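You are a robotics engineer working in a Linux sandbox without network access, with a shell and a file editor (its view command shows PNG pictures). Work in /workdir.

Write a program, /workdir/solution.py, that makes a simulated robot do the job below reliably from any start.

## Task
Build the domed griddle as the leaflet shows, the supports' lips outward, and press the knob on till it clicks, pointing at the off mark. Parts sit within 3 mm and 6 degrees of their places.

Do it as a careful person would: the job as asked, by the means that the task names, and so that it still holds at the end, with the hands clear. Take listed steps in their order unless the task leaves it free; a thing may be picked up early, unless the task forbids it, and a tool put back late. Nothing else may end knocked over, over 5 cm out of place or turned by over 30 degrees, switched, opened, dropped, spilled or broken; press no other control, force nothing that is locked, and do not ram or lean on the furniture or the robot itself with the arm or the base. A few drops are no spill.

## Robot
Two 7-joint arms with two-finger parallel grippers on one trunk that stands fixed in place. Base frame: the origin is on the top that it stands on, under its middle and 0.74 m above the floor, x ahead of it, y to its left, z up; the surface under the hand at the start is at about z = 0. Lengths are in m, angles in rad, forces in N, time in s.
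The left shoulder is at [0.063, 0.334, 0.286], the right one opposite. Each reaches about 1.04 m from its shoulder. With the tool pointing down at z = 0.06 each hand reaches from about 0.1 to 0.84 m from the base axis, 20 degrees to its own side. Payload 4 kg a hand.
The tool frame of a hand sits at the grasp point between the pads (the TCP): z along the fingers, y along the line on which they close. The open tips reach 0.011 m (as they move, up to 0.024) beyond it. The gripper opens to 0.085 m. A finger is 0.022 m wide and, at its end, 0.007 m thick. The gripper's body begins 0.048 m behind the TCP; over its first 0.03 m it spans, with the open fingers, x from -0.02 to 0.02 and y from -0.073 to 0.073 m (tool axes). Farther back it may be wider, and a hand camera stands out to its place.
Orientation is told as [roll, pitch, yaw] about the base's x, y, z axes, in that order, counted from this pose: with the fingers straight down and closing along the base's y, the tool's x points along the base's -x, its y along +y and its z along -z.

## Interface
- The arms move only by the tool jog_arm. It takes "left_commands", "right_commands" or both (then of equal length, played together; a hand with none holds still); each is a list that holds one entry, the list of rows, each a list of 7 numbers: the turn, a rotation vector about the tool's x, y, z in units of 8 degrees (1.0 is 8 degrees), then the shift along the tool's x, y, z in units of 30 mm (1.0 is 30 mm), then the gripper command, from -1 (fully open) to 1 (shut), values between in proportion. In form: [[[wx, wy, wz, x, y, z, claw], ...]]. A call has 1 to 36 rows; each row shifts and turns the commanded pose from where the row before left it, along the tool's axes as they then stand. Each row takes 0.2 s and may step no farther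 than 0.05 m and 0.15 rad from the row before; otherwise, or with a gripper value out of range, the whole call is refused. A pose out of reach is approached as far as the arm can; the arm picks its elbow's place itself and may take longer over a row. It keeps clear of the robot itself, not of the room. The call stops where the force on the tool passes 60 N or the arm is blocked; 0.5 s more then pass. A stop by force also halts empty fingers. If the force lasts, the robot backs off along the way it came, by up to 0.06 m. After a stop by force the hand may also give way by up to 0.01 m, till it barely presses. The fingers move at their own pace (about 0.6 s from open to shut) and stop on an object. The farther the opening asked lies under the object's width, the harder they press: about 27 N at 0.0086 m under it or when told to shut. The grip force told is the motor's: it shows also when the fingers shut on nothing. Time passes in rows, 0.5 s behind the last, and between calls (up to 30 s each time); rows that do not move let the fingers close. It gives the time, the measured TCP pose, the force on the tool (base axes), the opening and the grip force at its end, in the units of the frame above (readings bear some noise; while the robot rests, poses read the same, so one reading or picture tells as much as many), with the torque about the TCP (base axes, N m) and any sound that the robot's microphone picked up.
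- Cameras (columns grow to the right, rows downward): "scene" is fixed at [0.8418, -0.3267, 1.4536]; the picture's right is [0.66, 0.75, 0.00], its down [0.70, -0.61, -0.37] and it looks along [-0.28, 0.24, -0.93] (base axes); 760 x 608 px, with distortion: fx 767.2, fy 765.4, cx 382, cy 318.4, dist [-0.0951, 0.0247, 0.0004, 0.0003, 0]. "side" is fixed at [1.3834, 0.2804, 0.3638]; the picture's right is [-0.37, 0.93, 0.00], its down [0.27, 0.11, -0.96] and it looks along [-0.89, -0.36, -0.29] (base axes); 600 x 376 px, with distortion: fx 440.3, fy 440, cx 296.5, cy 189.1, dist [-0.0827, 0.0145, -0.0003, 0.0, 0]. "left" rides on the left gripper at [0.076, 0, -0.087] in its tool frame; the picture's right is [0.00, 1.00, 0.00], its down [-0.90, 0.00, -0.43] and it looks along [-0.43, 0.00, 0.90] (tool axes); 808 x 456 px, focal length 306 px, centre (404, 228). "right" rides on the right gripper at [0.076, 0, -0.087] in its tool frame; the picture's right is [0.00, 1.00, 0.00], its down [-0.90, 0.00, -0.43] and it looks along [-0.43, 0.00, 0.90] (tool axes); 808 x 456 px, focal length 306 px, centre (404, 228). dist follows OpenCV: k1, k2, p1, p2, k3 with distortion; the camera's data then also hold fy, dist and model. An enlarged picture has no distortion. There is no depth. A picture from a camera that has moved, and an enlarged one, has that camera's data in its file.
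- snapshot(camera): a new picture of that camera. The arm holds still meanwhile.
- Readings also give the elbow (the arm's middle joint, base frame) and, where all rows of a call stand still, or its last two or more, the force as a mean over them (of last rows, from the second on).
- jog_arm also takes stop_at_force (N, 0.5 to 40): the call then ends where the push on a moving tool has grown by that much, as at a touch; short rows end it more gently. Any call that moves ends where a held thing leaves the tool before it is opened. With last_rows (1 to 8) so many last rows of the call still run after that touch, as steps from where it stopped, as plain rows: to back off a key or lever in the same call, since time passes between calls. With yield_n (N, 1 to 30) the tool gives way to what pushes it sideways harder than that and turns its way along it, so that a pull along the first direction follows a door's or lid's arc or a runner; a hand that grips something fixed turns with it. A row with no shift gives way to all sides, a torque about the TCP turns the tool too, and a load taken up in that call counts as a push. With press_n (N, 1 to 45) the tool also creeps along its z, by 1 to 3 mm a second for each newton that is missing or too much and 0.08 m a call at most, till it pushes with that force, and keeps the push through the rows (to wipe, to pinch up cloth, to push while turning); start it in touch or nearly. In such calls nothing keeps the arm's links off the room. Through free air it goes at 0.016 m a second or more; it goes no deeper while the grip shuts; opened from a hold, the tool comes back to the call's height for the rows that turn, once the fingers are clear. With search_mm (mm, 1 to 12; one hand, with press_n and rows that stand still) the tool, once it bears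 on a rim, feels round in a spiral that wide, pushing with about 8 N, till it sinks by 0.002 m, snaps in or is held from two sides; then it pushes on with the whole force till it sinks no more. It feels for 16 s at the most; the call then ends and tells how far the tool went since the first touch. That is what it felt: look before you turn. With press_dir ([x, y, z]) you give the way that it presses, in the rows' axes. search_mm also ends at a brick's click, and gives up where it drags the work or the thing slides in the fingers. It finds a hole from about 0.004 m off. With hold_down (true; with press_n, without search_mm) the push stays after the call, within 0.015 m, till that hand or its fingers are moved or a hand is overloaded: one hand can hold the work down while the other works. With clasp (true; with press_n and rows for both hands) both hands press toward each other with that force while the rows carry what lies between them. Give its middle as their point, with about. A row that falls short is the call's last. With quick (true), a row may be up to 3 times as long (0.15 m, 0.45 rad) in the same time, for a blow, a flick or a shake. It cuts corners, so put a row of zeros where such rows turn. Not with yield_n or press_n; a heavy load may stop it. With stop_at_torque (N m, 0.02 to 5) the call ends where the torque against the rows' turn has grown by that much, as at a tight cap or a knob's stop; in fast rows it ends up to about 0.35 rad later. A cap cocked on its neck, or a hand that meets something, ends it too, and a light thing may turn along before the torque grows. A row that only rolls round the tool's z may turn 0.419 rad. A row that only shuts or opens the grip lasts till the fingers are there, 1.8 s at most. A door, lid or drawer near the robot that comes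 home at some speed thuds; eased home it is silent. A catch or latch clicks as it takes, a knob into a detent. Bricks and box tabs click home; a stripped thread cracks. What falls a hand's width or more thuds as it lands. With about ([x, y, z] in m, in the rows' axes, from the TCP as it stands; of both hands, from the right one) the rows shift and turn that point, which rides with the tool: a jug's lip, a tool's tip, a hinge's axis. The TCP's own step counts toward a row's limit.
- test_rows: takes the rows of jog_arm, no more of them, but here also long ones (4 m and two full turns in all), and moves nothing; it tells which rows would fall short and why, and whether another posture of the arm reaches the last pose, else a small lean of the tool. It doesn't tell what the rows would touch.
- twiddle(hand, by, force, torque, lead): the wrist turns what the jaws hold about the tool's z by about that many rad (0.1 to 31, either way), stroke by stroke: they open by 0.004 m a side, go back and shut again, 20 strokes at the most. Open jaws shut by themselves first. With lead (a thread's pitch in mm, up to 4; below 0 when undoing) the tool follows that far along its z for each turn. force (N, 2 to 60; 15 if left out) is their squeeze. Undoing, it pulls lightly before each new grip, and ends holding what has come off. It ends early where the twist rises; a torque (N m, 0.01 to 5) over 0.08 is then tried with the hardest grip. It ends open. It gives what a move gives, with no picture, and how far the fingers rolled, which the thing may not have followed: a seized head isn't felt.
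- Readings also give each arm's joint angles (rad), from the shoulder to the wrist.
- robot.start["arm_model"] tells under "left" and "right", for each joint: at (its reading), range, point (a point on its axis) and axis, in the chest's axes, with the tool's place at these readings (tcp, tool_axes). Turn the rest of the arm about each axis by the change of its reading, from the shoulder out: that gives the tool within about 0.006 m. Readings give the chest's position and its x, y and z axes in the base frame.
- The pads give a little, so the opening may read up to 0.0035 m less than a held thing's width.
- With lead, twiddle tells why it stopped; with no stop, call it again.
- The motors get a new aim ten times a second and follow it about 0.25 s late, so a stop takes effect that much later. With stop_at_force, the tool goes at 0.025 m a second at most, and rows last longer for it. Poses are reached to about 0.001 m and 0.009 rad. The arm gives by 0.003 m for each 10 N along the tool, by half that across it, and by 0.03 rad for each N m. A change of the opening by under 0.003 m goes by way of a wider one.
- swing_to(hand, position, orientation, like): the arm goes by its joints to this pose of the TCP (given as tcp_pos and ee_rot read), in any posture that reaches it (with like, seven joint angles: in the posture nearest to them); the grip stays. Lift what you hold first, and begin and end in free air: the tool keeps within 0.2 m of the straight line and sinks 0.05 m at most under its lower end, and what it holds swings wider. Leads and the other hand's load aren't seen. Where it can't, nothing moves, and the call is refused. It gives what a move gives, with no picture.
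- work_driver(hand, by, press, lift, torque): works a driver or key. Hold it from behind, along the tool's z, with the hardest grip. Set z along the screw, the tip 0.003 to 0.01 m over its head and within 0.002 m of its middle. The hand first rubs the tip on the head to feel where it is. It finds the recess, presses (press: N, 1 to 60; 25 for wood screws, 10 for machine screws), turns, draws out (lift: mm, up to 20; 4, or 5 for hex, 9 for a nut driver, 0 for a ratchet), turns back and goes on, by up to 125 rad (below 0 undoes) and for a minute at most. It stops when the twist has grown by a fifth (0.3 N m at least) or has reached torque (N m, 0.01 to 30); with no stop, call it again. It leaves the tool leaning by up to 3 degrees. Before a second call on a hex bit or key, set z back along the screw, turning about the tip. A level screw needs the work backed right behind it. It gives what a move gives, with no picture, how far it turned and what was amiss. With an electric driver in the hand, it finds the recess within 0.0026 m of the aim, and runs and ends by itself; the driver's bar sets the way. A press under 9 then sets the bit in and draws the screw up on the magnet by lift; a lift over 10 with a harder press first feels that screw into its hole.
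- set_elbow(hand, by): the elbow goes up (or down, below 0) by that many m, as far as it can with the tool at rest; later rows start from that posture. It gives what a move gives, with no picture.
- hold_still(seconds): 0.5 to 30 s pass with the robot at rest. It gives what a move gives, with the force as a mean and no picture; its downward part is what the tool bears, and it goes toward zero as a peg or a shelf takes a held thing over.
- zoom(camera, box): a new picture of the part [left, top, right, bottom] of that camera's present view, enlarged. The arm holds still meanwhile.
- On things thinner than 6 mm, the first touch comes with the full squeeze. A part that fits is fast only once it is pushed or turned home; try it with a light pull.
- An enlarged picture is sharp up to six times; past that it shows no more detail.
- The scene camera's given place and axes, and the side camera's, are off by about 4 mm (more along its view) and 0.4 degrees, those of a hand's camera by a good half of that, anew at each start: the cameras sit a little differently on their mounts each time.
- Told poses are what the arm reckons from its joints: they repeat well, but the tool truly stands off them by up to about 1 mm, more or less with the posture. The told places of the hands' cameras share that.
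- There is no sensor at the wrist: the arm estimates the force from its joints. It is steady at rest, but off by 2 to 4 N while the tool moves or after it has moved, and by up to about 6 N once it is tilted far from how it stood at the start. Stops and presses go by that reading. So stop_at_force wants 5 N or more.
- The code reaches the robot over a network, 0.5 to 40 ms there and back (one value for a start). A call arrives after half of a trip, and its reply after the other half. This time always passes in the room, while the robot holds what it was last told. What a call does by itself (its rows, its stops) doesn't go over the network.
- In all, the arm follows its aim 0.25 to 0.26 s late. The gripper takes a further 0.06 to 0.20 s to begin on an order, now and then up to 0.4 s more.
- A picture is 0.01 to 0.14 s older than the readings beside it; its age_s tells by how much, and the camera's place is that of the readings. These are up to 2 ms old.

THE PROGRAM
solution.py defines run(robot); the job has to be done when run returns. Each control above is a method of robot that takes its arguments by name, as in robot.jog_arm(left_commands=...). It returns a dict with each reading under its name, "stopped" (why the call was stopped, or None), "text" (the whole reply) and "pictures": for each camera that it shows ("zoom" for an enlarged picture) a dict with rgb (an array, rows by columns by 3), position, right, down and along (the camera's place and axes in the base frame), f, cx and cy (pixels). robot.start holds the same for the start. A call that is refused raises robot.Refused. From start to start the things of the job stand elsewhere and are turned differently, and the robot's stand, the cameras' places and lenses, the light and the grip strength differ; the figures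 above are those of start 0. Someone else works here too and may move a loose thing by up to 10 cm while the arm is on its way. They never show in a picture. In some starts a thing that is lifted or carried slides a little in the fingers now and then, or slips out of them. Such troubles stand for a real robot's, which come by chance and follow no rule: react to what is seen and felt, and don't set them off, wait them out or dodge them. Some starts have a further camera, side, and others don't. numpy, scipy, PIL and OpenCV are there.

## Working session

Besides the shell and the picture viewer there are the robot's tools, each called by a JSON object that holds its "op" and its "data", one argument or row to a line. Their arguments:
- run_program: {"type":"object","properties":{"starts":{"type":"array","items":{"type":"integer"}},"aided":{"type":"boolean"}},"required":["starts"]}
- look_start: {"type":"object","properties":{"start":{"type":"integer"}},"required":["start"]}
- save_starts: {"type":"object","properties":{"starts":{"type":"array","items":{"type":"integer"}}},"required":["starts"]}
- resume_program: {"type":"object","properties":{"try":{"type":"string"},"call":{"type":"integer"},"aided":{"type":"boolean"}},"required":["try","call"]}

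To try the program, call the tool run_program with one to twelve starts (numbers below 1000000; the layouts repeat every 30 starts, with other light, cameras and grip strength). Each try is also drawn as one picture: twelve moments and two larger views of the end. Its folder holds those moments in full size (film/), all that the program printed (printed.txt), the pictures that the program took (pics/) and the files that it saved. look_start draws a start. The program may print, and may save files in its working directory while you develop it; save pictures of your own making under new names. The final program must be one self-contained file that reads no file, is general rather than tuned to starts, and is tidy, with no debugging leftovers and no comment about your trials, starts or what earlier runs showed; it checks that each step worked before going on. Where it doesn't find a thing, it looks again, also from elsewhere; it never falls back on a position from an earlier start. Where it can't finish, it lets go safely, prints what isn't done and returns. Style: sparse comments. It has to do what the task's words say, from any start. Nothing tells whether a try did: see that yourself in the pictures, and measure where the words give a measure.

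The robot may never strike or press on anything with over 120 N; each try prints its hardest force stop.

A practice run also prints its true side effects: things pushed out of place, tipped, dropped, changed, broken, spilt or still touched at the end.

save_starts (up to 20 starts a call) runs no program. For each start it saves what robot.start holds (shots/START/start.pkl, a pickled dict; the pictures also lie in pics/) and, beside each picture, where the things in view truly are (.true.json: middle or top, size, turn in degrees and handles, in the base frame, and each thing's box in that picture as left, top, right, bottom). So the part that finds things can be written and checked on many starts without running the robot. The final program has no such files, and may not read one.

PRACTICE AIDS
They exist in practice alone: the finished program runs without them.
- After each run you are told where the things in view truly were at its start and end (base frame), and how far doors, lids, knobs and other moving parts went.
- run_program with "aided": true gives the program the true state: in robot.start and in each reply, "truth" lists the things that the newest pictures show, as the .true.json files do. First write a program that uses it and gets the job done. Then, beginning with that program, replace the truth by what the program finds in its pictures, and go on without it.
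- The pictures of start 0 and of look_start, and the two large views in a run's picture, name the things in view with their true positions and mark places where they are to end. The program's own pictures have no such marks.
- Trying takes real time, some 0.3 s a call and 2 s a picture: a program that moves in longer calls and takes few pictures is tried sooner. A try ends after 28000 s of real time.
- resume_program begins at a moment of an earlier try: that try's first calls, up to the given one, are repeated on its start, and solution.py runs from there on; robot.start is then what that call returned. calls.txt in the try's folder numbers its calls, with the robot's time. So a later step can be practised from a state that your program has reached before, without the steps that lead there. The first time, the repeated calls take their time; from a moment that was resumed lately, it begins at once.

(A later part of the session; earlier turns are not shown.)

```bash
cd /workdir && cat src/m_job.py
```

```text
# ---------------------------------------------------------------- the job

# How far above its seat a part is still clear of it.
ENTRY = {"body": 0.029, "ring": 0.009, "cap": 0.008, "support": 0.011, "knob": 0.014}


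class Job(Finder):
    """Fits the parts in the leaflet's order."""

    def places(self, kind):
        """Where a part of that kind may go on the base, as pairs of a seat and a pose."""
        return [(seat, T) for seat in self.room.free_seats(kind) for T in turns_of(kind, seat)]

    def plan_part(self, thing, hands=HANDS):
        """A move straight to a seat; a knob has to show its pointer for that."""
        if thing.kind == "knob" and thing.pose[2, 2] < 0.9:
            return None
        return plan_move(self.room, thing, [self.room.one("base").pose @ T for _, T in self.places(thing.kind)], hands)

    def plan_detour(self, thing, hands=HANDS):
        return plan_aside(self.room, thing, hands)

    def choose(self, kind):
        """Plans the next move: a part to its seat if possible, else that part or a neighbour to an open spot."""
        room, things = self.room, sorted(self.search(kind), key=lambda thing: thing.setbacks)
        for thing in (thing for thing in things if thing in room.things):
            plan = self.plan_part(thing)
            hands = [plan.hand] if plan and not thing.setbacks else HANDS
            self.study(thing, hands)
            for seat in room.free_seats(kind):
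                if kind != "knob" and fills(thing, room.one("base").pose @ seat):
                    thing.seat = seat
                    return None, None
            plan = self.plan_part(thing, hands) or self.plan_part(thing)
            if plan:
                return plan, self.plan_part
        for thing in (thing for thing in things if thing in room.things):
            near = [t for t in room.loose(*PAINT) if distance_between(t, thing) < 0.13]
            for mover in sorted(near, key=lambda t: distance_between(t, thing) + 0.05 * t.setbacks):
                plan = self.plan_detour(mover)
                if plan:
                    return plan, self.plan_detour
        raise Trouble(f"no grip suits the {kind}")

    def take(self, plan, replan):
        """Picks a part up, after a last look at it; returns the plan that it was done by."""
        rig, room, thing = self.rig, self.room, plan.thing
        for _ in range(3):
            hand, before = plan.hand, thing.pose
            rig.fingers({hand: plan.width + SPARE})
            self.go(hand, plan.start)
            if not self.examine(thing, [rig.zoom(hand, thing.middle, 0.045)], 0.012):
                raise Trouble(f"the {thing.kind} isn't where it was")
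            if thing.kind in ROUND or thing.kind == "knob" and thing.pose[2, 2] < 0.9:
                thing.pose = thing.pose @ frame(yaw=yaw_of(inv(thing.pose) @ before))
            distance, angle = apart(before, thing.pose)
            if distance < 0.004 and angle < 0.2:
                break
            plan = replan(thing, [hand])
            if plan is None:
                raise Trouble(f"no grip suits the {thing.kind}")
        else:
            raise Trouble(f"the {thing.kind} doesn't show clearly")
        tool = thing.pose @ plan.tool
        near, far = backed_off(tool, 0.115)
        if rig.move(hand, far) or rig.move(hand, near, tool, stride=0.005, stop_at_force=7):
            rig.arms[hand].shunned.append(plan.start)
            raise Trouble("the hand met something")
        rig.fingers({hand: 0})
        if abs(rig.gap(hand) - plan.width + 0.001) > 0.003:
            raise Trouble(f"the {thing.kind} isn't gripped")
        rig.held[hand] = Plan(thing=thing, grip=inv(plan.tool))
        room.things.remove(thing)
        if rig.move(hand, near, far, stride=0.015):
            raise Trouble("the lift was stopped")
        return plan

    def in_hand(self, hand, view):
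        """Finds how the part sits in the fingers now; returns by how much that has changed."""
        load = self.rig.held[hand]
        kind, shape, before = load.thing.kind, load.thing.shape, load.grip
        pivot, view.blockers = frame(apply(before, GRIPS[kind][2] * Z)), []
        spread = (0.003, 0.0005, 0.003, 0.01, 0.1, 0.02, 0.2 if kind in ("body", "knob") else 1e-4)
        matcher = Matcher(kind, view, apply(view.tool @ before, shape.middle), 0)

        def fit(guess):
            def grip(x):
                return pivot @ nudge(x) @ inv(pivot) @ guess @ frame(yaw=x[6])

            x, share = fit_edges(shape, [view], lambda y: [view.tool @ grip(y)], spread, COARSE[1:])
            score, colour, _ = matcher.slide(view.tool @ grip(x), 0)
            return Sighting(score=score, colour=colour, edges=share, pose=grip(x))

        seen = fit(before)
        slides = [pivot @ nudge([x, 0, z, 0, pitch, 0]) @ inv(pivot) @ before
                  for x, z, pitch in corners((-0.006, 0, 0.006), (-0.006, 0, 0.006), (-0.3, 0, 0.3))]
        rival = max(map(fit, slides + [before @ frame(yaw=PI)]), key=lambda s: s.score)
        if rival.score > 1.15 * seen.score or not seen:
            seen = rival
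        if not seen:
            raise Trouble(f"the {kind} doesn't show in the fingers")
        load.grip = seen.pose
        return apart(before, load.grip)

    def bring(self, hand, goals):
        """Brings the held part over the handiest of the goals, and returns its index."""
        rig, load = self.rig, self.rig.held[hand]
        tools = np.array(goals) @ inv(load.grip)
        for _ in range(3):
            cost, start = approaches(self.room, hand, tools, rig.gap(hand) + 0.008, 0.15, beneath(self.room, load.thing))
            if np.isfinite(cost).any() and self.reach(hand, start[cost.argmin()]):
                return cost.argmin()
        raise Trouble(f"the {load.thing.kind} can't be put there with this grip")

    def withdraw(self, hands):
        tools = {hand: self.rig.tool(hand) for hand in hands}
        self.rig.move_together({hand: backed_off(T, max(0.14, T[2, 3] + 0.065)) for hand, T in tools.items()}, 0.015)

    def release(self):
        """Lets go of the load where it is."""
        rig, loads = self.rig, self.rig.loads()
        hand, load = next(iter(loads.items()))
        load.thing.pose, rig.held = rig.tool(hand) @ load.grip, dict.fromkeys(HANDS)
        self.room.things.append(load.thing)
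        rig.fingers({hand: rig.gap(hand) + (0.01 if load.thing.kind in PAINT else 0.016) for hand in loads})
        self.withdraw(loads)

    def ease_down(self):
        """Lowers the load straight down till it bears, and lets go."""
        rig, loads = self.rig, self.rig.loads()
        height = min(apply(rig.tool(hand) @ load.grip, load.thing.shape.vertices)[:, 2].min() for hand, load in loads.items())
        rig.move_together({hand: [raised(rig.tool(hand), -height - 0.012)] for hand in loads}, 0.004, stop_at_force=6)
        self.release()

    def set_down(self, hand, goals):
        tool = goals[self.bring(hand, goals)] @ inv(self.rig.held[hand].grip)
        self.rig.move(hand, raised(tool, 0.03), stride=0.02)
        self.ease_down()

    def insert(self, hand):
        """Puts the held part on its seat, lets go and looks at it."""
        rig, base, load = self.rig, self.room.one("base"), self.rig.held[hand]
        thing, entry, places = load.thing, ENTRY[load.thing.kind], self.places(load.thing.kind)
        seat, misses = None, 0
        for _ in range(6):
            if seat is None:
                seat, place = places[self.bring(hand, [base.pose @ T for _, T in places])]
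                before = base.pose
                self.measure_base([rig.snapshot(hand)])
                if apart(before, base.pose)[0] > 0.01:
                    seat = None
                    continue
            rig.move(hand, raised(base.pose @ place, entry + 0.012) @ inv(load.grip), stride=0.02, rest=1)
            both = np.array([apply(rig.tool(hand) @ load.grip, thing.shape.middle), apply(base.pose @ seat, entry * Z)])
            views, before = [rig.snapshot(hand), rig.zoom(hand, both, 0.035)], base.pose
            distance, angle = self.in_hand(hand, views[1])
            self.measure_base(views, FINE)
            if distance > 0.006 or angle > 0.15 or apart(before, base.pose)[0] > 0.01:
                self.withdraw([hand])
                seat = None
            elif self.lower(hand, base.pose @ place @ inv(load.grip), misses):
                rig.heard = ""
                self.release()
                if "pop" in rig.heard:
                    raise Trouble(f"the {thing.kind} came off again")
                thing.seat = seat
                if not self.sits(thing, hand):
                    self.check(thing)
                return
            else:
                misses += 1
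        raise Trouble(f"the {thing.kind} doesn't go in")

    def lower(self, hand, tool, misses):
        """Lowers the held part till it bears; tells whether it went home, and if not lifts it again."""
        rig, kind = self.rig, self.rig.held[hand].thing.kind
        rig.settle(hand, raised(tool, ENTRY[kind] + 0.004))
        rig.heard = ""
        touched = rig.move(hand, raised(tool, -0.008), stride=0.002, stop_at_force=7)

        def home():
            clicked = kind != "knob" or "snap" in rig.heard or "click" in rig.heard
            return touched and clicked and rig.tool(hand)[2, 3] < tool[2, 3] + 0.0035

        if touched and not home():
            rig.press(hand, 12, **({"search_mm": 3} if misses else {}))
        if home():
            return True
        rig.move(hand, raised(rig.tool(hand), tool[2, 3] + ENTRY[kind] + 0.012 - rig.tool(hand)[2, 3]), stride=0.01)
        return False

    def fit_part(self, kind):
        plan, replan = self.choose(kind)
        if plan:
            plan.thing.setbacks += 1
            plan = self.take(plan, replan)
            if replan == self.plan_part:
                self.insert(plan.hand)
            else:
                self.set_down(plan.hand, [plan.goal])

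    def inspect(self):
        """Makes sure that all is still in place before the dome covers it."""
        room = self.room
        hand = self.visit(apply(room.one("base").pose, PLATE * Z), 0.25)
        self.measure_base([self.rig.snapshot(hand)])
        shown = [t for t in room.things if t.seat is not None and t.kind in ("cap", "support", "knob")]
        for thing in [thing for thing in shown if not self.sits(thing, hand)]:
            self.check(thing)

    def take_dome(self, plan):
        """Grips the dome as planned, after a last look at it."""
        rig, room, dome = self.rig, self.room, self.room.one("dome")
        rig.fingers({hand: way.opening for hand, way in plan.grips.items()})
        (first, way), *rest = plan.grips.items()
        self.go(first, *way.track[:1 if rest else None:2])
        for hand, way in rest:
            if not self.travel(hand, way.track[0]):
                self.go(hand, way.track[0])
                if not self.travel(first, plan.grips[first].track[0]):
                    raise Trouble("the arms are in each other's way")
        before = dome.pose
        self.measure_dome([rig.snapshot(hand) for hand in plan.grips])
        if apart(before, dome.pose)[0] > 0.012:
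            raise Trouble("the dome has moved")
        tools = {hand: dome.pose @ way.tool for hand, way in plan.grips.items()}
        ways = {hand: backed_off(tool, dome.pose[2, 3] + 0.12) for hand, tool in tools.items()}
        if (rig.move_together({hand: ways[hand][1:] for hand in ways}) or
                rig.move_together({hand: (ways[hand][0], tools[hand]) for hand in ways}, 0.005, 2, stop_at_force=7)):
            raise Trouble("a hand met something")
        rig.fingers(dict.fromkeys(tools, 0))
        if any(abs(rig.gap(hand) - way.width + 0.001) > 0.004 for hand, way in plan.grips.items()):
            raise Trouble("the dome isn't gripped")
        room.things.remove(dome)
        for hand in tools:
            rig.held[hand] = Plan(thing=dome, grip=inv(rig.aims[hand]) @ dome.pose)

    def carry(self, *poses, stride=0.02, rest=0, **options):
        """Takes the held dome through the poses."""
        rig, loads = self.rig, self.rig.loads()
        poses = [next(rig.aims[hand] @ load.grip for hand, load in loads.items()), *poses]

        def paths(*steps):
            path = sum((line(A, B, *steps) for A, B in zip(poses, poses[1:])), [])
            return {hand: [T @ inv(load.grip) for T in path + path[-1:] * rest] for hand, load in loads.items()}

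        if not rig.reaches(paths(0.04, 0.15)):
            for hand in loads:
                rig.arms[hand].shunned.append(rig.joints(hand))
            raise Trouble("the arms can't carry the dome that way")
        return rig.jog(paths(stride, 0.06), **options)

    def seat_dome(self, place):
        """Lines the held dome up with its place on the base, lowers it onto the supports and looks at it."""
        rig, base, dome = self.rig, self.room.one("base"), self.rig.held["left"].thing
        for _ in range(2):
            views, dome.pose = [rig.snapshot(hand) for hand in HANDS], rig.tool("left") @ rig.held["left"].grip
            self.measure_base(views)
            T, share = fit_round(dome.shape, dome.pose, self.behind(views, dome), HELD, 0.006)
            if share < 0.3:
                raise Trouble("the dome doesn't show in the fingers")
            for hand in HANDS:
                rig.held[hand].grip = inv(rig.aims[hand]) @ T
            self.carry(raised(base.pose @ place, 0.016), stride=0.01, rest=2)
        self.carry(raised(base.pose @ place, -0.005), stride=0.002, stop_at_force=6)
        self.release()
        views = [rig.snapshot(hand) for hand in HANDS]
        dome.pose, share = fit_round(dome.shape, dome.pose, self.behind(views, dome), HELD, 0.006)
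        if share < 0.3 or not fills(dome, base.pose @ place):
            raise Trouble("the dome doesn't sit right")
        dome.seat = SEATS["dome"][0]

    def fit_dome(self):
        room, base, (dome,) = self.room, self.room.one("base"), self.search("dome")
        if np.linalg.norm((dome.middle - base.middle)[:2]) > 0.15:
            self.inspect()
        self.measure_dome([self.rig.snapshot(self.visit(dome.middle, 0.3))])
        goals = [base.pose @ T for _, T in self.places("dome")]
        plan = plan_carry(room, dome, dome.pose, goals) or plan_drag(room, dome, goals)
        if plan is None:
            raise Trouble("the dome is out of reach")
        self.take_dome(plan)
        if self.carry(*plan.path, rest=2):
            raise Trouble("the dome met something")
        if len(plan.grips) == 2:
            self.seat_dome(inv(base.pose) @ plan.goal)
        else:
            self.carry(plan.goal, rest=1)
            self.release()

    def recover(self):
        """Puts down what is held, and takes the hands up and away from things."""
        rig, room = self.rig, self.room
        for hand, load in rig.loads().items():
            if load.thing.kind in PAINT:
                if rig.tool(hand)[2, 3] < 0.13:
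                    self.withdraw([hand])
                load.thing.pose = rig.tool(hand) @ load.grip
                rolls = 0 * X, np.degrees(turn_vector(load.thing.pose[:3, :3]))
                self.set_down(hand, [T for roll in rolls for T in resting_places(room, load.thing, roll)])
        if rig.loads():
            self.ease_down()
        for hand in HANDS:
            if rig.tool(hand)[2, 3] < 0.14 and room.travel_leeway(hand, rig.joints(hand)[None])[0] < 0.85:
                if rig.claws[hand] == 1:
                    rig.fingers({hand: rig.gap(hand) + 0.012})
                self.withdraw([hand])

    def attempt(self, step, *arguments):
        """Runs a step; tells whether it went without trouble."""
        try:
            step(*arguments)
        except Trouble as trouble:
            print(f"Trouble: {trouble}")
            if isinstance(trouble, Slip):
                self.plan_tour(trouble.place)
            return False
        return True

    def advance(self, kind):
        self.recover()
        for hand in HANDS:
            if hand not in self.rig.fixes:
                self.calibrate(hand)
        if kind == "dome":
            self.fit_dome()
        else:
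            self.fit_part(kind)

    def undone(self):
        return [kind for kind in SEATS if self.room.free_seats(kind)]

    def build(self):
        self.survey()
        troubles = 0
        for _ in range(50):
            if self.undone() and troubles < 20:
                troubles += not self.attempt(self.advance, self.undone()[0])
        if not self.attempt(self.recover) and self.rig.loads():
            self.attempt(self.ease_down)
        print("Not done: " + ", ".join(self.undone()) if self.undone() else "The griddle is built.")


def run(robot):
    Job(robot).build()
```

```bash
cd /workdir && cat src/d_view.py src/e_find.py
```

```text
# ---------------------------------------------------------------- pictures


class View:
    """A picture with its camera. Blockers are (shape, pose) pairs that may stand in front of things."""

    def __init__(self, picture, fix=None, tool=None):
        self.rgb = np.ascontiguousarray(picture["rgb"])
        axes = np.array([picture["right"], picture["down"], picture["along"]], float).T
        self.told = frame(picture["position"], Rotation.from_matrix(axes).as_matrix())
        self.pose = self.told if fix is None else self.told @ fix
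        self.focal = np.array([picture["f"], picture.get("fy", picture["f"])])
        self.centre = np.array([picture["cx"], picture["cy"]]) - 0.5
        self.dist = np.array(picture.get("dist", np.zeros(5)), float)
        self.size = np.array(self.rgb.shape[1::-1])
        self.clear = np.ones(self.rgb.shape[:2], "u1")
        self.tool, self.blockers, self.blurred, self.colours = tool, [], {}, {}

    @property
    def eye(self):
        return self.pose[:3, 3]

    def bend(self, r2):
        r2 = np.minimum(r2, 1.5)
        return 1 + r2 * (self.dist[0] + r2 * self.dist[1])

    def pixels(self, local):
        flat = local[..., :2] / np.maximum(local[..., 2:], 1e-3)
        return flat * self.bend((flat**2).sum(-1, keepdims=True)) * self.focal + self.centre

    def project(self, points):
        return self.pixels(apply(inv(self.pose), points))

    def on_level(self, pixels, z):
        flat = bent = (np.asarray(pixels, float) - self.centre) / self.focal
        for _ in range(5):
            flat = bent / self.bend((flat**2).sum(-1, keepdims=True))
        ray = np.concatenate([flat, np.ones_like(flat[..., :1])], -1) @ self.pose[:3, :3].T
        return self.eye + ray * (z - self.eye[2]) / np.minimum(ray[..., 2:], -1e-3)

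    def holds(self, pixels, border=2):
        return ((pixels > border) & (pixels < self.size - 1 - border)).all(-1)

    def scale(self, point):
        """Pixels to the metre at that point."""
        return self.focal[0] / max((point - self.eye) @ self.pose[:3, 2], 0.02)

    def draw(self, image, solids, value, shrink=1, corner=0):
        for solid in solids:
            local = apply(inv(self.pose), solid)
            local = local[local[:, 2] > 0.015]
            if len(local) > 2:
                pixels = (self.pixels(local).clip(-3e4, 3e4) + 0.5) / shrink - 0.5 - corner
                cv2.fillConvexPoly(image, cv2.convexHull(np.int32(16 * pixels)), value, shift=4)
        return image

    def unblocked(self, points):
        pixels = self.project(points)
        free = self.holds(pixels, 4) & (sample(self.clear, pixels) > 0)
        for shape, T in self.blockers:
            free &= ~shape.hides(apply(inv(T), self.eye), apply(inv(T), points))
        return free

    def smooth(self, sigma):
        sigma = round(2 * sigma) / 2
        if sigma not in self.blurred:
            self.blurred[sigma] = cv2.GaussianBlur(np.log(self.rgb.astype("f4") + 25), (0, 0), sigma)
        return self.blurred[sigma]


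def sample(image, pixels):
    flat = np.asarray(pixels, "f4").reshape(-1, 2)
    grid = np.resize(flat, (len(flat) // 1024 + 1, 1024, 2))
    values = cv2.remap(image, grid, None, cv2.INTER_LINEAR, borderMode=cv2.BORDER_REPLICATE)
    return values.reshape(-1, *image.shape[2:])[: len(flat)].reshape(*np.shape(pixels)[:-1], *image.shape[2:])


def edge_samples(shape, T, view):
    """The shape's edge points that this view shows, with their pixels and the edges' normals there."""
    shown = shape.edges(apply(inv(T), view.eye))
    points = apply(T, shape.points[shown])
    pixels = view.project(points)
    step = view.project(points + 1e-4 * shape.tangents[shown] @ T[:3, :3].T) - pixels
    keep = view.unblocked(points) & (np.linalg.norm(step, axis=1) > 2.5e-5 * view.scale(T[:3, 3]))
    return shape.points[shown][keep], pixels[keep], unit(step[keep, ::-1]) * [1, -1]


def nearest_edges(view, pixels, normals, reach):
    """For each pixel: the offset to the likeliest edge along its normal, and that edge's strength (0 to 1)."""
    sigma = float(np.clip(reach / 7, 1, 4))
    step = sigma / 2
    offsets = np.arange(-np.ceil(reach / step) - 2, np.ceil(reach / step) + 3) * step
    line = pixels[:, None] + offsets[:, None] * normals[:, None]
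    along = 1.5 * sigma * normals[:, None, ::-1] * [1, -1]
    profile = sum(sample(view.smooth(sigma), line + k * along) for k in (-1, 0, 1)) / 3
    slope = np.linalg.norm(profile[:, 2:] - profile[:, :-2], axis=2)
    before, here, after, offsets = slope[:, :-2], slope[:, 1:-1], slope[:, 2:], offsets[2:-2]
    strength = here**2 / (here**2 + 0.04**2) * ((here > before) & (here >= after))
    best = (strength * here**0.25 * np.exp(-1.5 * (offsets / reach) ** 2)).argmax(1)
    pick = np.arange(len(pixels)), best
    fine = (before[pick] - after[pick]) / np.minimum(before[pick] - 2 * here[pick] + after[pick], -1e-9) / 2
    return offsets[best] + step * fine.clip(-1, 1), strength[pick]


def nudge(x):
    return frame(x[:3], turn(x[3:6]))


def fit_edges(shape, views, poses, spread, reaches):
    """Finds the numbers x, each expected within its spread, that lay the shape's edges on the pictures'.

    poses(x) gives the shape's pose for each view. Returns x and the share of the edges that were matched.
    """
    spread = np.asarray(spread, float)
    x, share = np.zeros(len(spread)), 0.0
    for reach in reaches:
        matches = []
        for view, T in zip(views, poses(x)):
            points, pixels, normals = edge_samples(shape, T, view)
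            scale = view.scale(apply(T, shape.middle))
            within = max(reach * scale, 2.0)
            offset, strength = nearest_edges(view, pixels, normals, within) if len(points) else ([], [])
            matches.append((points, normals, (pixels * normals).sum(1) + offset, strength, within, scale))
        strength = np.concatenate([m[3] for m in matches])
        if len(strength) < 25:
            return x, 0.0
        within = np.concatenate([np.full(len(m[0]), m[4]) for m in matches])
        near = np.concatenate([np.full(len(m[0]), max(0.0005 * m[5], 0.8)) for m in matches])

        def misses(y):
            return np.concatenate([(v.project(apply(T, m[0])) * m[1]).sum(1) - m[2]
                                   for v, T, m in zip(views, poses(y), matches)])

        miss = misses(x)
        slopes = np.array([misses(x + d) - miss for d in np.diag(spread) * 1e-3]).T * 1e3
        change = np.zeros(len(x))
        for soft in (0.8, 0.5, 0.3, 0.2, 0.2):
            weight = strength / (1 + ((miss + slopes @ change) / (soft * within)) ** 2) ** 2 / (4 * within) ** 2
            weighted = slopes.T * weight * 8
            change = -np.linalg.solve(weighted @ slopes + np.eye(len(x)), weighted @ miss + x / spread)
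        x = x + change * spread
        share = float(np.mean(strength * (np.abs(miss + slopes @ change) < near)))
    return x, share


COARSE = (0.005, 0.004, 0.003, 0.002, 0.0013, 0.0008, 0.0006)
FINE = COARSE[3:]
ROUGH = (0.012, 0.008, 0.005, 0.003)


def fit_pose(shape, T, views, spread, reaches=COARSE):
    """Refines T by shifts and turns along the base's axes (spread: six numbers) about the shape's middle."""
    pivot = frame(apply(T, shape.middle))
    local = inv(pivot) @ T
    x, share = fit_edges(shape, views, lambda y: [pivot @ nudge(y) @ local] * len(views), spread, reaches)
    return pivot @ nudge(x) @ local, share


def fit_round(shape, T, views, spread, step):
    """The best of several fits that begin a step off T."""
    starts = [T] + [shifted(T, by) for by in circle(step, 0, 6)]
    return max((fit_pose(shape, U, views, spread, ROUGH[1:] + FINE) for U in starts), key=lambda fit: fit[1])


# ---------------------------------------------------------------- finding things by colour

# Mean and spread of red over green, blue over green and brightness (logarithms), counted from the table's.
COLOURS = {
    "blue": ((0.0, 0.0, -0.1), (0.06, 0.06, 0.45)),
    "pale": ((0.17, -0.16, 0.1), (0.06, 0.07, 0.3)),
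    "dark": ((0.18, -0.16, -1.0), (0.08, 0.09, 0.3)),
    "red": ((0.9, -0.15, -0.9), (0.25, 0.12, 0.4)),
    "brass": ((0.4, -1.05, -0.35), (0.12, 0.25, 0.45)),
    "wood": ((0.42, -0.48, -0.2), (0.08, 0.1, 0.35)),
}


def tints(rgb):
    red, green, blue = cv2.split(np.log(cv2.GaussianBlur(rgb, (3, 3), 0).astype("f4") + 8))
    return cv2.merge([red - green, blue - green, green])


def table_tint(view):
    """The table's tint in a wide picture, or None if too little of it shows."""
    seen = tints(view.rgb)[::3, ::3][view.clear[::3, ::3] > 0]
    seen = seen[seen[:, 2] > np.percentile(seen[:, 2], 90) - 0.9]
    blue = seen[:, 1] - seen[:, 0]
    low, high = np.percentile(blue, [8, 96])
    return np.median(seen[blue > high - 0.13], 0) if high - low > 0.25 else None


def sort_colours(view, table):
    """Gives each pixel a vote from -1 to 1 for each colour."""
    tint = tints(view.rgb) - table
    odds = [1 / (1 + (((tint - np.float32(mean)) / np.float32(spread)) ** 2).sum(-1) / 6) ** 4
            for mean, spread in COLOURS.values()]
    total = sum(odds) + 1e-12
    view.colours = {name: 2 * p / total - 1 for name, p in zip(COLOURS, odds)}


def votes(views, colour, points):
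    """The views' joint vote for that colour at the points; 0 where none sees them."""
    total, weights = 0, 0.03
    for view in views:
        pixels = view.project(points)
        weight = view.holds(pixels) * sample(view.clear, pixels) * unit(view.eye - points)[..., 2].clip(0) ** 3
        total, weights = total + weight * sample(view.colours[colour], pixels), weights + weight
    return np.float32(total / weights)


def patch(xs, ys, z, counts=(5, 5)):
    return corners(np.linspace(*xs, counts[0]), np.linspace(*ys, counts[1]), [z])


def border(half, z, count=8):
    return np.vstack([patch((-half[0], half[0]), (-half[1], half[1]), z, c) for c in ((count, 2), (2, count))])


def round_probes(colour, inner, outer, z):
    return [(colour, 0.55, circle(inner, z, 12)), (colour, -0.3, circle(outer, z, 16)),
            ("blue", 0.15, circle(outer, z, 16))]


# For each kind: the turn after which it looks the same, and level patches as (colour, weight, points).
PROBES = {
    "table": (PI, [("blue", 0.25, border(TABLE_HALF - 0.012, 0, 16)), ("blue", 0.15, border(TABLE_HALF - 0.06, 0)),
                   ("blue", -0.3, border(TABLE_HALF + 0.012, 0, 16)), ("blue", -0.3, border(TABLE_HALF + 0.06, 0))]),
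    "leaflet": (2 * PI, [("pale", 0.25, patch((-0.2, 0.2), (-0.088, -0.088), 0.018, (12, 1))),
                         ("blue", -0.25, patch((-0.2, 0.2), (-0.06, -0.06), 0.066, (12, 1))),
                         ("blue", -0.15, patch((-0.2, 0.2), (-0.02, -0.02), 0.135, (12, 1))),
                         ("blue", 0.15, patch((-0.2, 0.2), (-0.115, -0.115), 0, (12, 1))),
                         ("blue", 0.2, patch((-0.225, 0.225), (-0.095, -0.06), 0.03, (2, 4)))]),
    "base": (2 * PI, [("pale", 0.3, patch((-0.104, 0.104), (-0.062, 0.128), PLATE, (6, 6))),
                      ("dark", 0.25, patch((-0.09, 0.09), (-0.126, -0.086), PLATE, (8, 3))),
                      ("dark", 0.15, np.array([apply(T, 0.008 * X) for T in SOCKETS]) + 0.05 * Z),
                      ("blue", 0.3, border(PLATE_HALF + 0.022, 0.02))]),
    "dome": (PI, [("dark", 0.45, circle(0.085, 0.025, 16)), ("blue", 0.25, circle(0.122, 0.005, 16)),
                  ("wood", 0.3, patch((-0.13, 0.13), (-0.026, 0.026), 0.025, (2, 5)))]),
    "rack": (PI, [("wood", 0.65, patch((-0.072, 0.072), (-0.01, 0.01), 0.016, (10, 2))),
                  ("wood", -0.35, border((0.092, 0.03), 0.016))]),
    "body": (0, round_probes("pale", 0.021, 0.04, 0.028)),
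    "ring": (0, round_probes("brass", 0.021, 0.038, 0.02)),
    "cap": (0, round_probes("dark", 0.021, 0.038, 0.015)),
    "knob": (0, round_probes("dark", 0.009, 0.026, 0.017)),
    "support": (0, [("red", 1.0, circle(0.004, 0.025, 8))]),
}


def scan(kind, views, centre, half, cell, allowed=None, count=1):
    """The likeliest poses of a thing in a square round centre, as (score, pose), the best first."""
    period, probes = PROBES[kind]
    size = max(np.linalg.norm(points[:, :2], axis=1).max() for _, _, points in probes)
    pad, n = int(size / cell) + 2, 2 * int(half / cell) + 1
    steps = (np.arange(n + 2 * pad) - n // 2 - pad) * cell
    grid = np.stack(np.meshgrid(centre[0] + steps, centre[1] + steps, [0]), -1)[:, :, 0]
    maps = {}
    for colour, _, points in probes:
        if (colour, points[0, 2]) not in maps:
            maps[colour, points[0, 2]] = votes(views, colour, grid + points[0, 2] * Z)
    grid = grid[pad:-pad, pad:-pad]
    best, best_yaw = np.full((n, n), -1, "f4"), np.zeros((n, n))
    for yaw in np.linspace(0, period, int(period * size / cell / 1.5) + 1, endpoint=False):
        score = np.zeros((n, n), "f4")
        for colour, weight, points in probes:
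            image = maps[colour, points[0, 2]]
            cells = np.round(points @ turn(-yaw * Z) / cell).astype(int) + pad
            score += weight / len(points) * sum(image[j:j + n, i:i + n] for i, j, _ in cells)
        if allowed:
            score[~allowed(grid, yaw)] = -1
        best_yaw[score > best] = yaw
        best = np.maximum(best, score)
    best = cv2.GaussianBlur(best, (3, 3), 0.6)
    found = []
    for _ in range(count):
        at = np.unravel_index(best.argmax(), best.shape)
        found.append((float(best[at]), frame(grid[at], yaw=best_yaw[at])))
        best[np.linalg.norm(grid - grid[at], axis=-1) < max(size, 0.032)] = -1
    return found


# ---------------------------------------------------------------- small parts from close by

PAINT = {"body": "pale", "ring": "brass", "cap": "dark", "knob": "dark", "support": "red"}
LEVEL = (0.004, 0.004, 0.0003, 0.002, 0.002, 0.03)
RESTING = (0.003, 0.003, 0.0004, 0.01, 0.01, 0.2)
SEATED = (0.002, 0.002, 0.0004, 0.03, 0.03, 0.1)
HELD = (0.003, 0.003, 0.003, 0.02, 0.02, 0.02)
LEANING = (0.003, 0.003, 0.004, 0.2, 0.2, 0.2)
# The ways in which each part can lie, as turns in degrees.
ROLLS = {
    "body": (0 * X, 90 * X, 180 * X, 56 * X),
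    "ring": (0 * X, 90 * X, 180 * X),
    "cap": (0 * X, 90 * X, 180 * X),
    "knob": (0 * X, 90 * X, 180 * X),
    "support": (0 * X, 90 * X, -90 * X, 90 * Y, -90 * Y),
}


class Sighting(SimpleNamespace):
    """A pose, with the shares of colour and of edges that speak for it."""

    def __bool__(self):
        return bool(self.edges > 0.35 and max(self.colour, 0) + 2.5 * self.edges > 1.4)


def rests(kind, at, roll, step):
    """The part, rolled, lying on a level with its middle over the point; turned round in steps of degrees."""
    shape, R = SHAPES[kind], turn(np.radians(roll))
    middle = shape.middle * [kind != "body", 1, 1]
    lying = frame(np.r_[-(R @ middle)[:2], -(shape.vertices @ R[2]).min()], R)
    return [frame(at, yaw=np.radians(yaw)) @ lying for yaw in range(0, 360, step)]


class Matcher:
    """Lays a part's outline and edges over a shrunk view, to see where they agree with it."""

    def __init__(self, kind, view, at, within):
        self.kind, self.shape, self.view = kind, SHAPES[kind], view
        self.shrink = max(1, round(view.scale(at) / 1300))
        self.scale = view.scale(at) / self.shrink
        self.pad = round((within + 0.1) * self.scale)
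        small = [cv2.resize(image, None, fx=1 / self.shrink, fy=1 / self.shrink, interpolation=cv2.INTER_AREA)
                 for image in (view.colours[PAINT[kind]] * view.clear, view.smooth(0.5 + 0.5 * self.shrink))]
        dx, dy = (cv2.Sobel(small[1], -1, *order, scale=1 / 8) for order in ((1, 0), (0, 1)))
        power = (dx**2 + dy**2).sum(-1)
        self.vote, self.lines = np.pad(small[0], self.pad), []
        for angle in np.arange(8) * PI / 8:
            across = ((dx * np.float32(np.cos(angle)) + dy * np.float32(np.sin(angle))) ** 2).sum(-1)
            lines = (across / (power + 1e-9)) ** 4 * power / (power + 0.025**2)
            self.lines.append(np.pad(cv2.GaussianBlur(lines, (0, 0), 0.8), self.pad))

    def slide(self, T, within):
        """The best place for the pose within that distance on its level: score, colour share, pose."""
        view, shape, reach = self.view, self.shape, round(within * self.scale)
        pixels = (view.project(apply(T, shape.vertices)) + 0.5) / self.shrink - 0.5
        low, high = np.int32(pixels.min(0)) - 4, np.int32(pixels.max(0)) + 5
        (left, top), (right, bottom) = low + self.pad - reach, high + self.pad + reach
        _, pixels, normals = edge_samples(shape, T, view)
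        if min(left, top) < 0 or right > self.vote.shape[1] or bottom > self.vote.shape[0] or len(pixels) < 25:
            return -1.0, 0.0, T
        stamp = view.draw(np.zeros((high - low)[::-1], "f4"), [apply(T, s) for s in shape.solids], 1, self.shrink, low)
        rim = cv2.dilate(stamp, np.ones((5, 5))) - stamp
        colour = cv2.matchTemplate(self.vote[top:bottom, left:right], stamp - 0.4 * rim, cv2.TM_CCORR) - 0.4 * rim.sum()
        cells = np.round((pixels + 0.5) / self.shrink - 0.5).astype(int) + self.pad - reach
        ways = np.round(np.arctan2(normals[:, 1], normals[:, 0]) * 8 / PI).astype(int) % 8
        n = 2 * reach + 1
        edges = sum(self.lines[k][j:j + n, i:i + n] for (i, j), k in zip(cells, ways))
        size = (shape.radius * self.scale) ** 2
        score = (edges - 0.25 * len(cells)) / len(shape.points) + (0.5 if self.kind == "support" else 0.06) * colour / size
        j, i = np.unravel_index(score.argmax(), score.shape)
        middle = apply(T, shape.middle)
        moved = view.on_level(view.project(middle) + np.array([i - reach, j - reach]) * self.shrink, middle[2])
        return score[j, i], colour[j, i] / stamp.sum(), shifted(T, moved - middle)


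def identify(kind, views, poses, within, spread=RESTING, possible=lambda T: True):
    """The best of the poses, each slid over the last view and then fitted to all of them."""
    shape, tried, best = SHAPES[kind], [], Sighting(score=-9, colour=0, edges=0, pose=poses[0])
    matchers = [Matcher(kind, view, apply(poses[0], shape.middle), within) for view in views]

    def score(T):
        return sum(matcher.slide(T, 0.001)[0] for matcher in matchers) + 0.02 * (T[2, 2] > 0.9)

    for _, _, T in sorted((matchers[-1].slide(T, within) for T in poses), key=lambda f: -f[0] - 0.02 * f[2][2, 2]):
        if len(tried) < (7 if kind == "support" else 4) and all(apart(T, U)[1] > 0.5 for U in tried) and possible(T):
            tried.append(T)
            T = fit_pose(shape, matchers[-1].slide(T, 0.003)[2], views, spread, COARSE[2:])[0]
            if kind in ("body", "knob"):
                spun = filter(possible, (T @ frame(yaw=yaw) for yaw in np.radians(range(0, 360, 5))))
                T = max(spun, key=lambda U: matchers[-1].slide(U, 0)[0], default=T)
            T, share = fit_pose(shape, T, views, spread, FINE)
            if score(T) > best.score and possible(T):
                best = Sighting(score=score(T), colour=matchers[-1].slide(T, 0)[1], edges=share, pose=T)
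    return best
```

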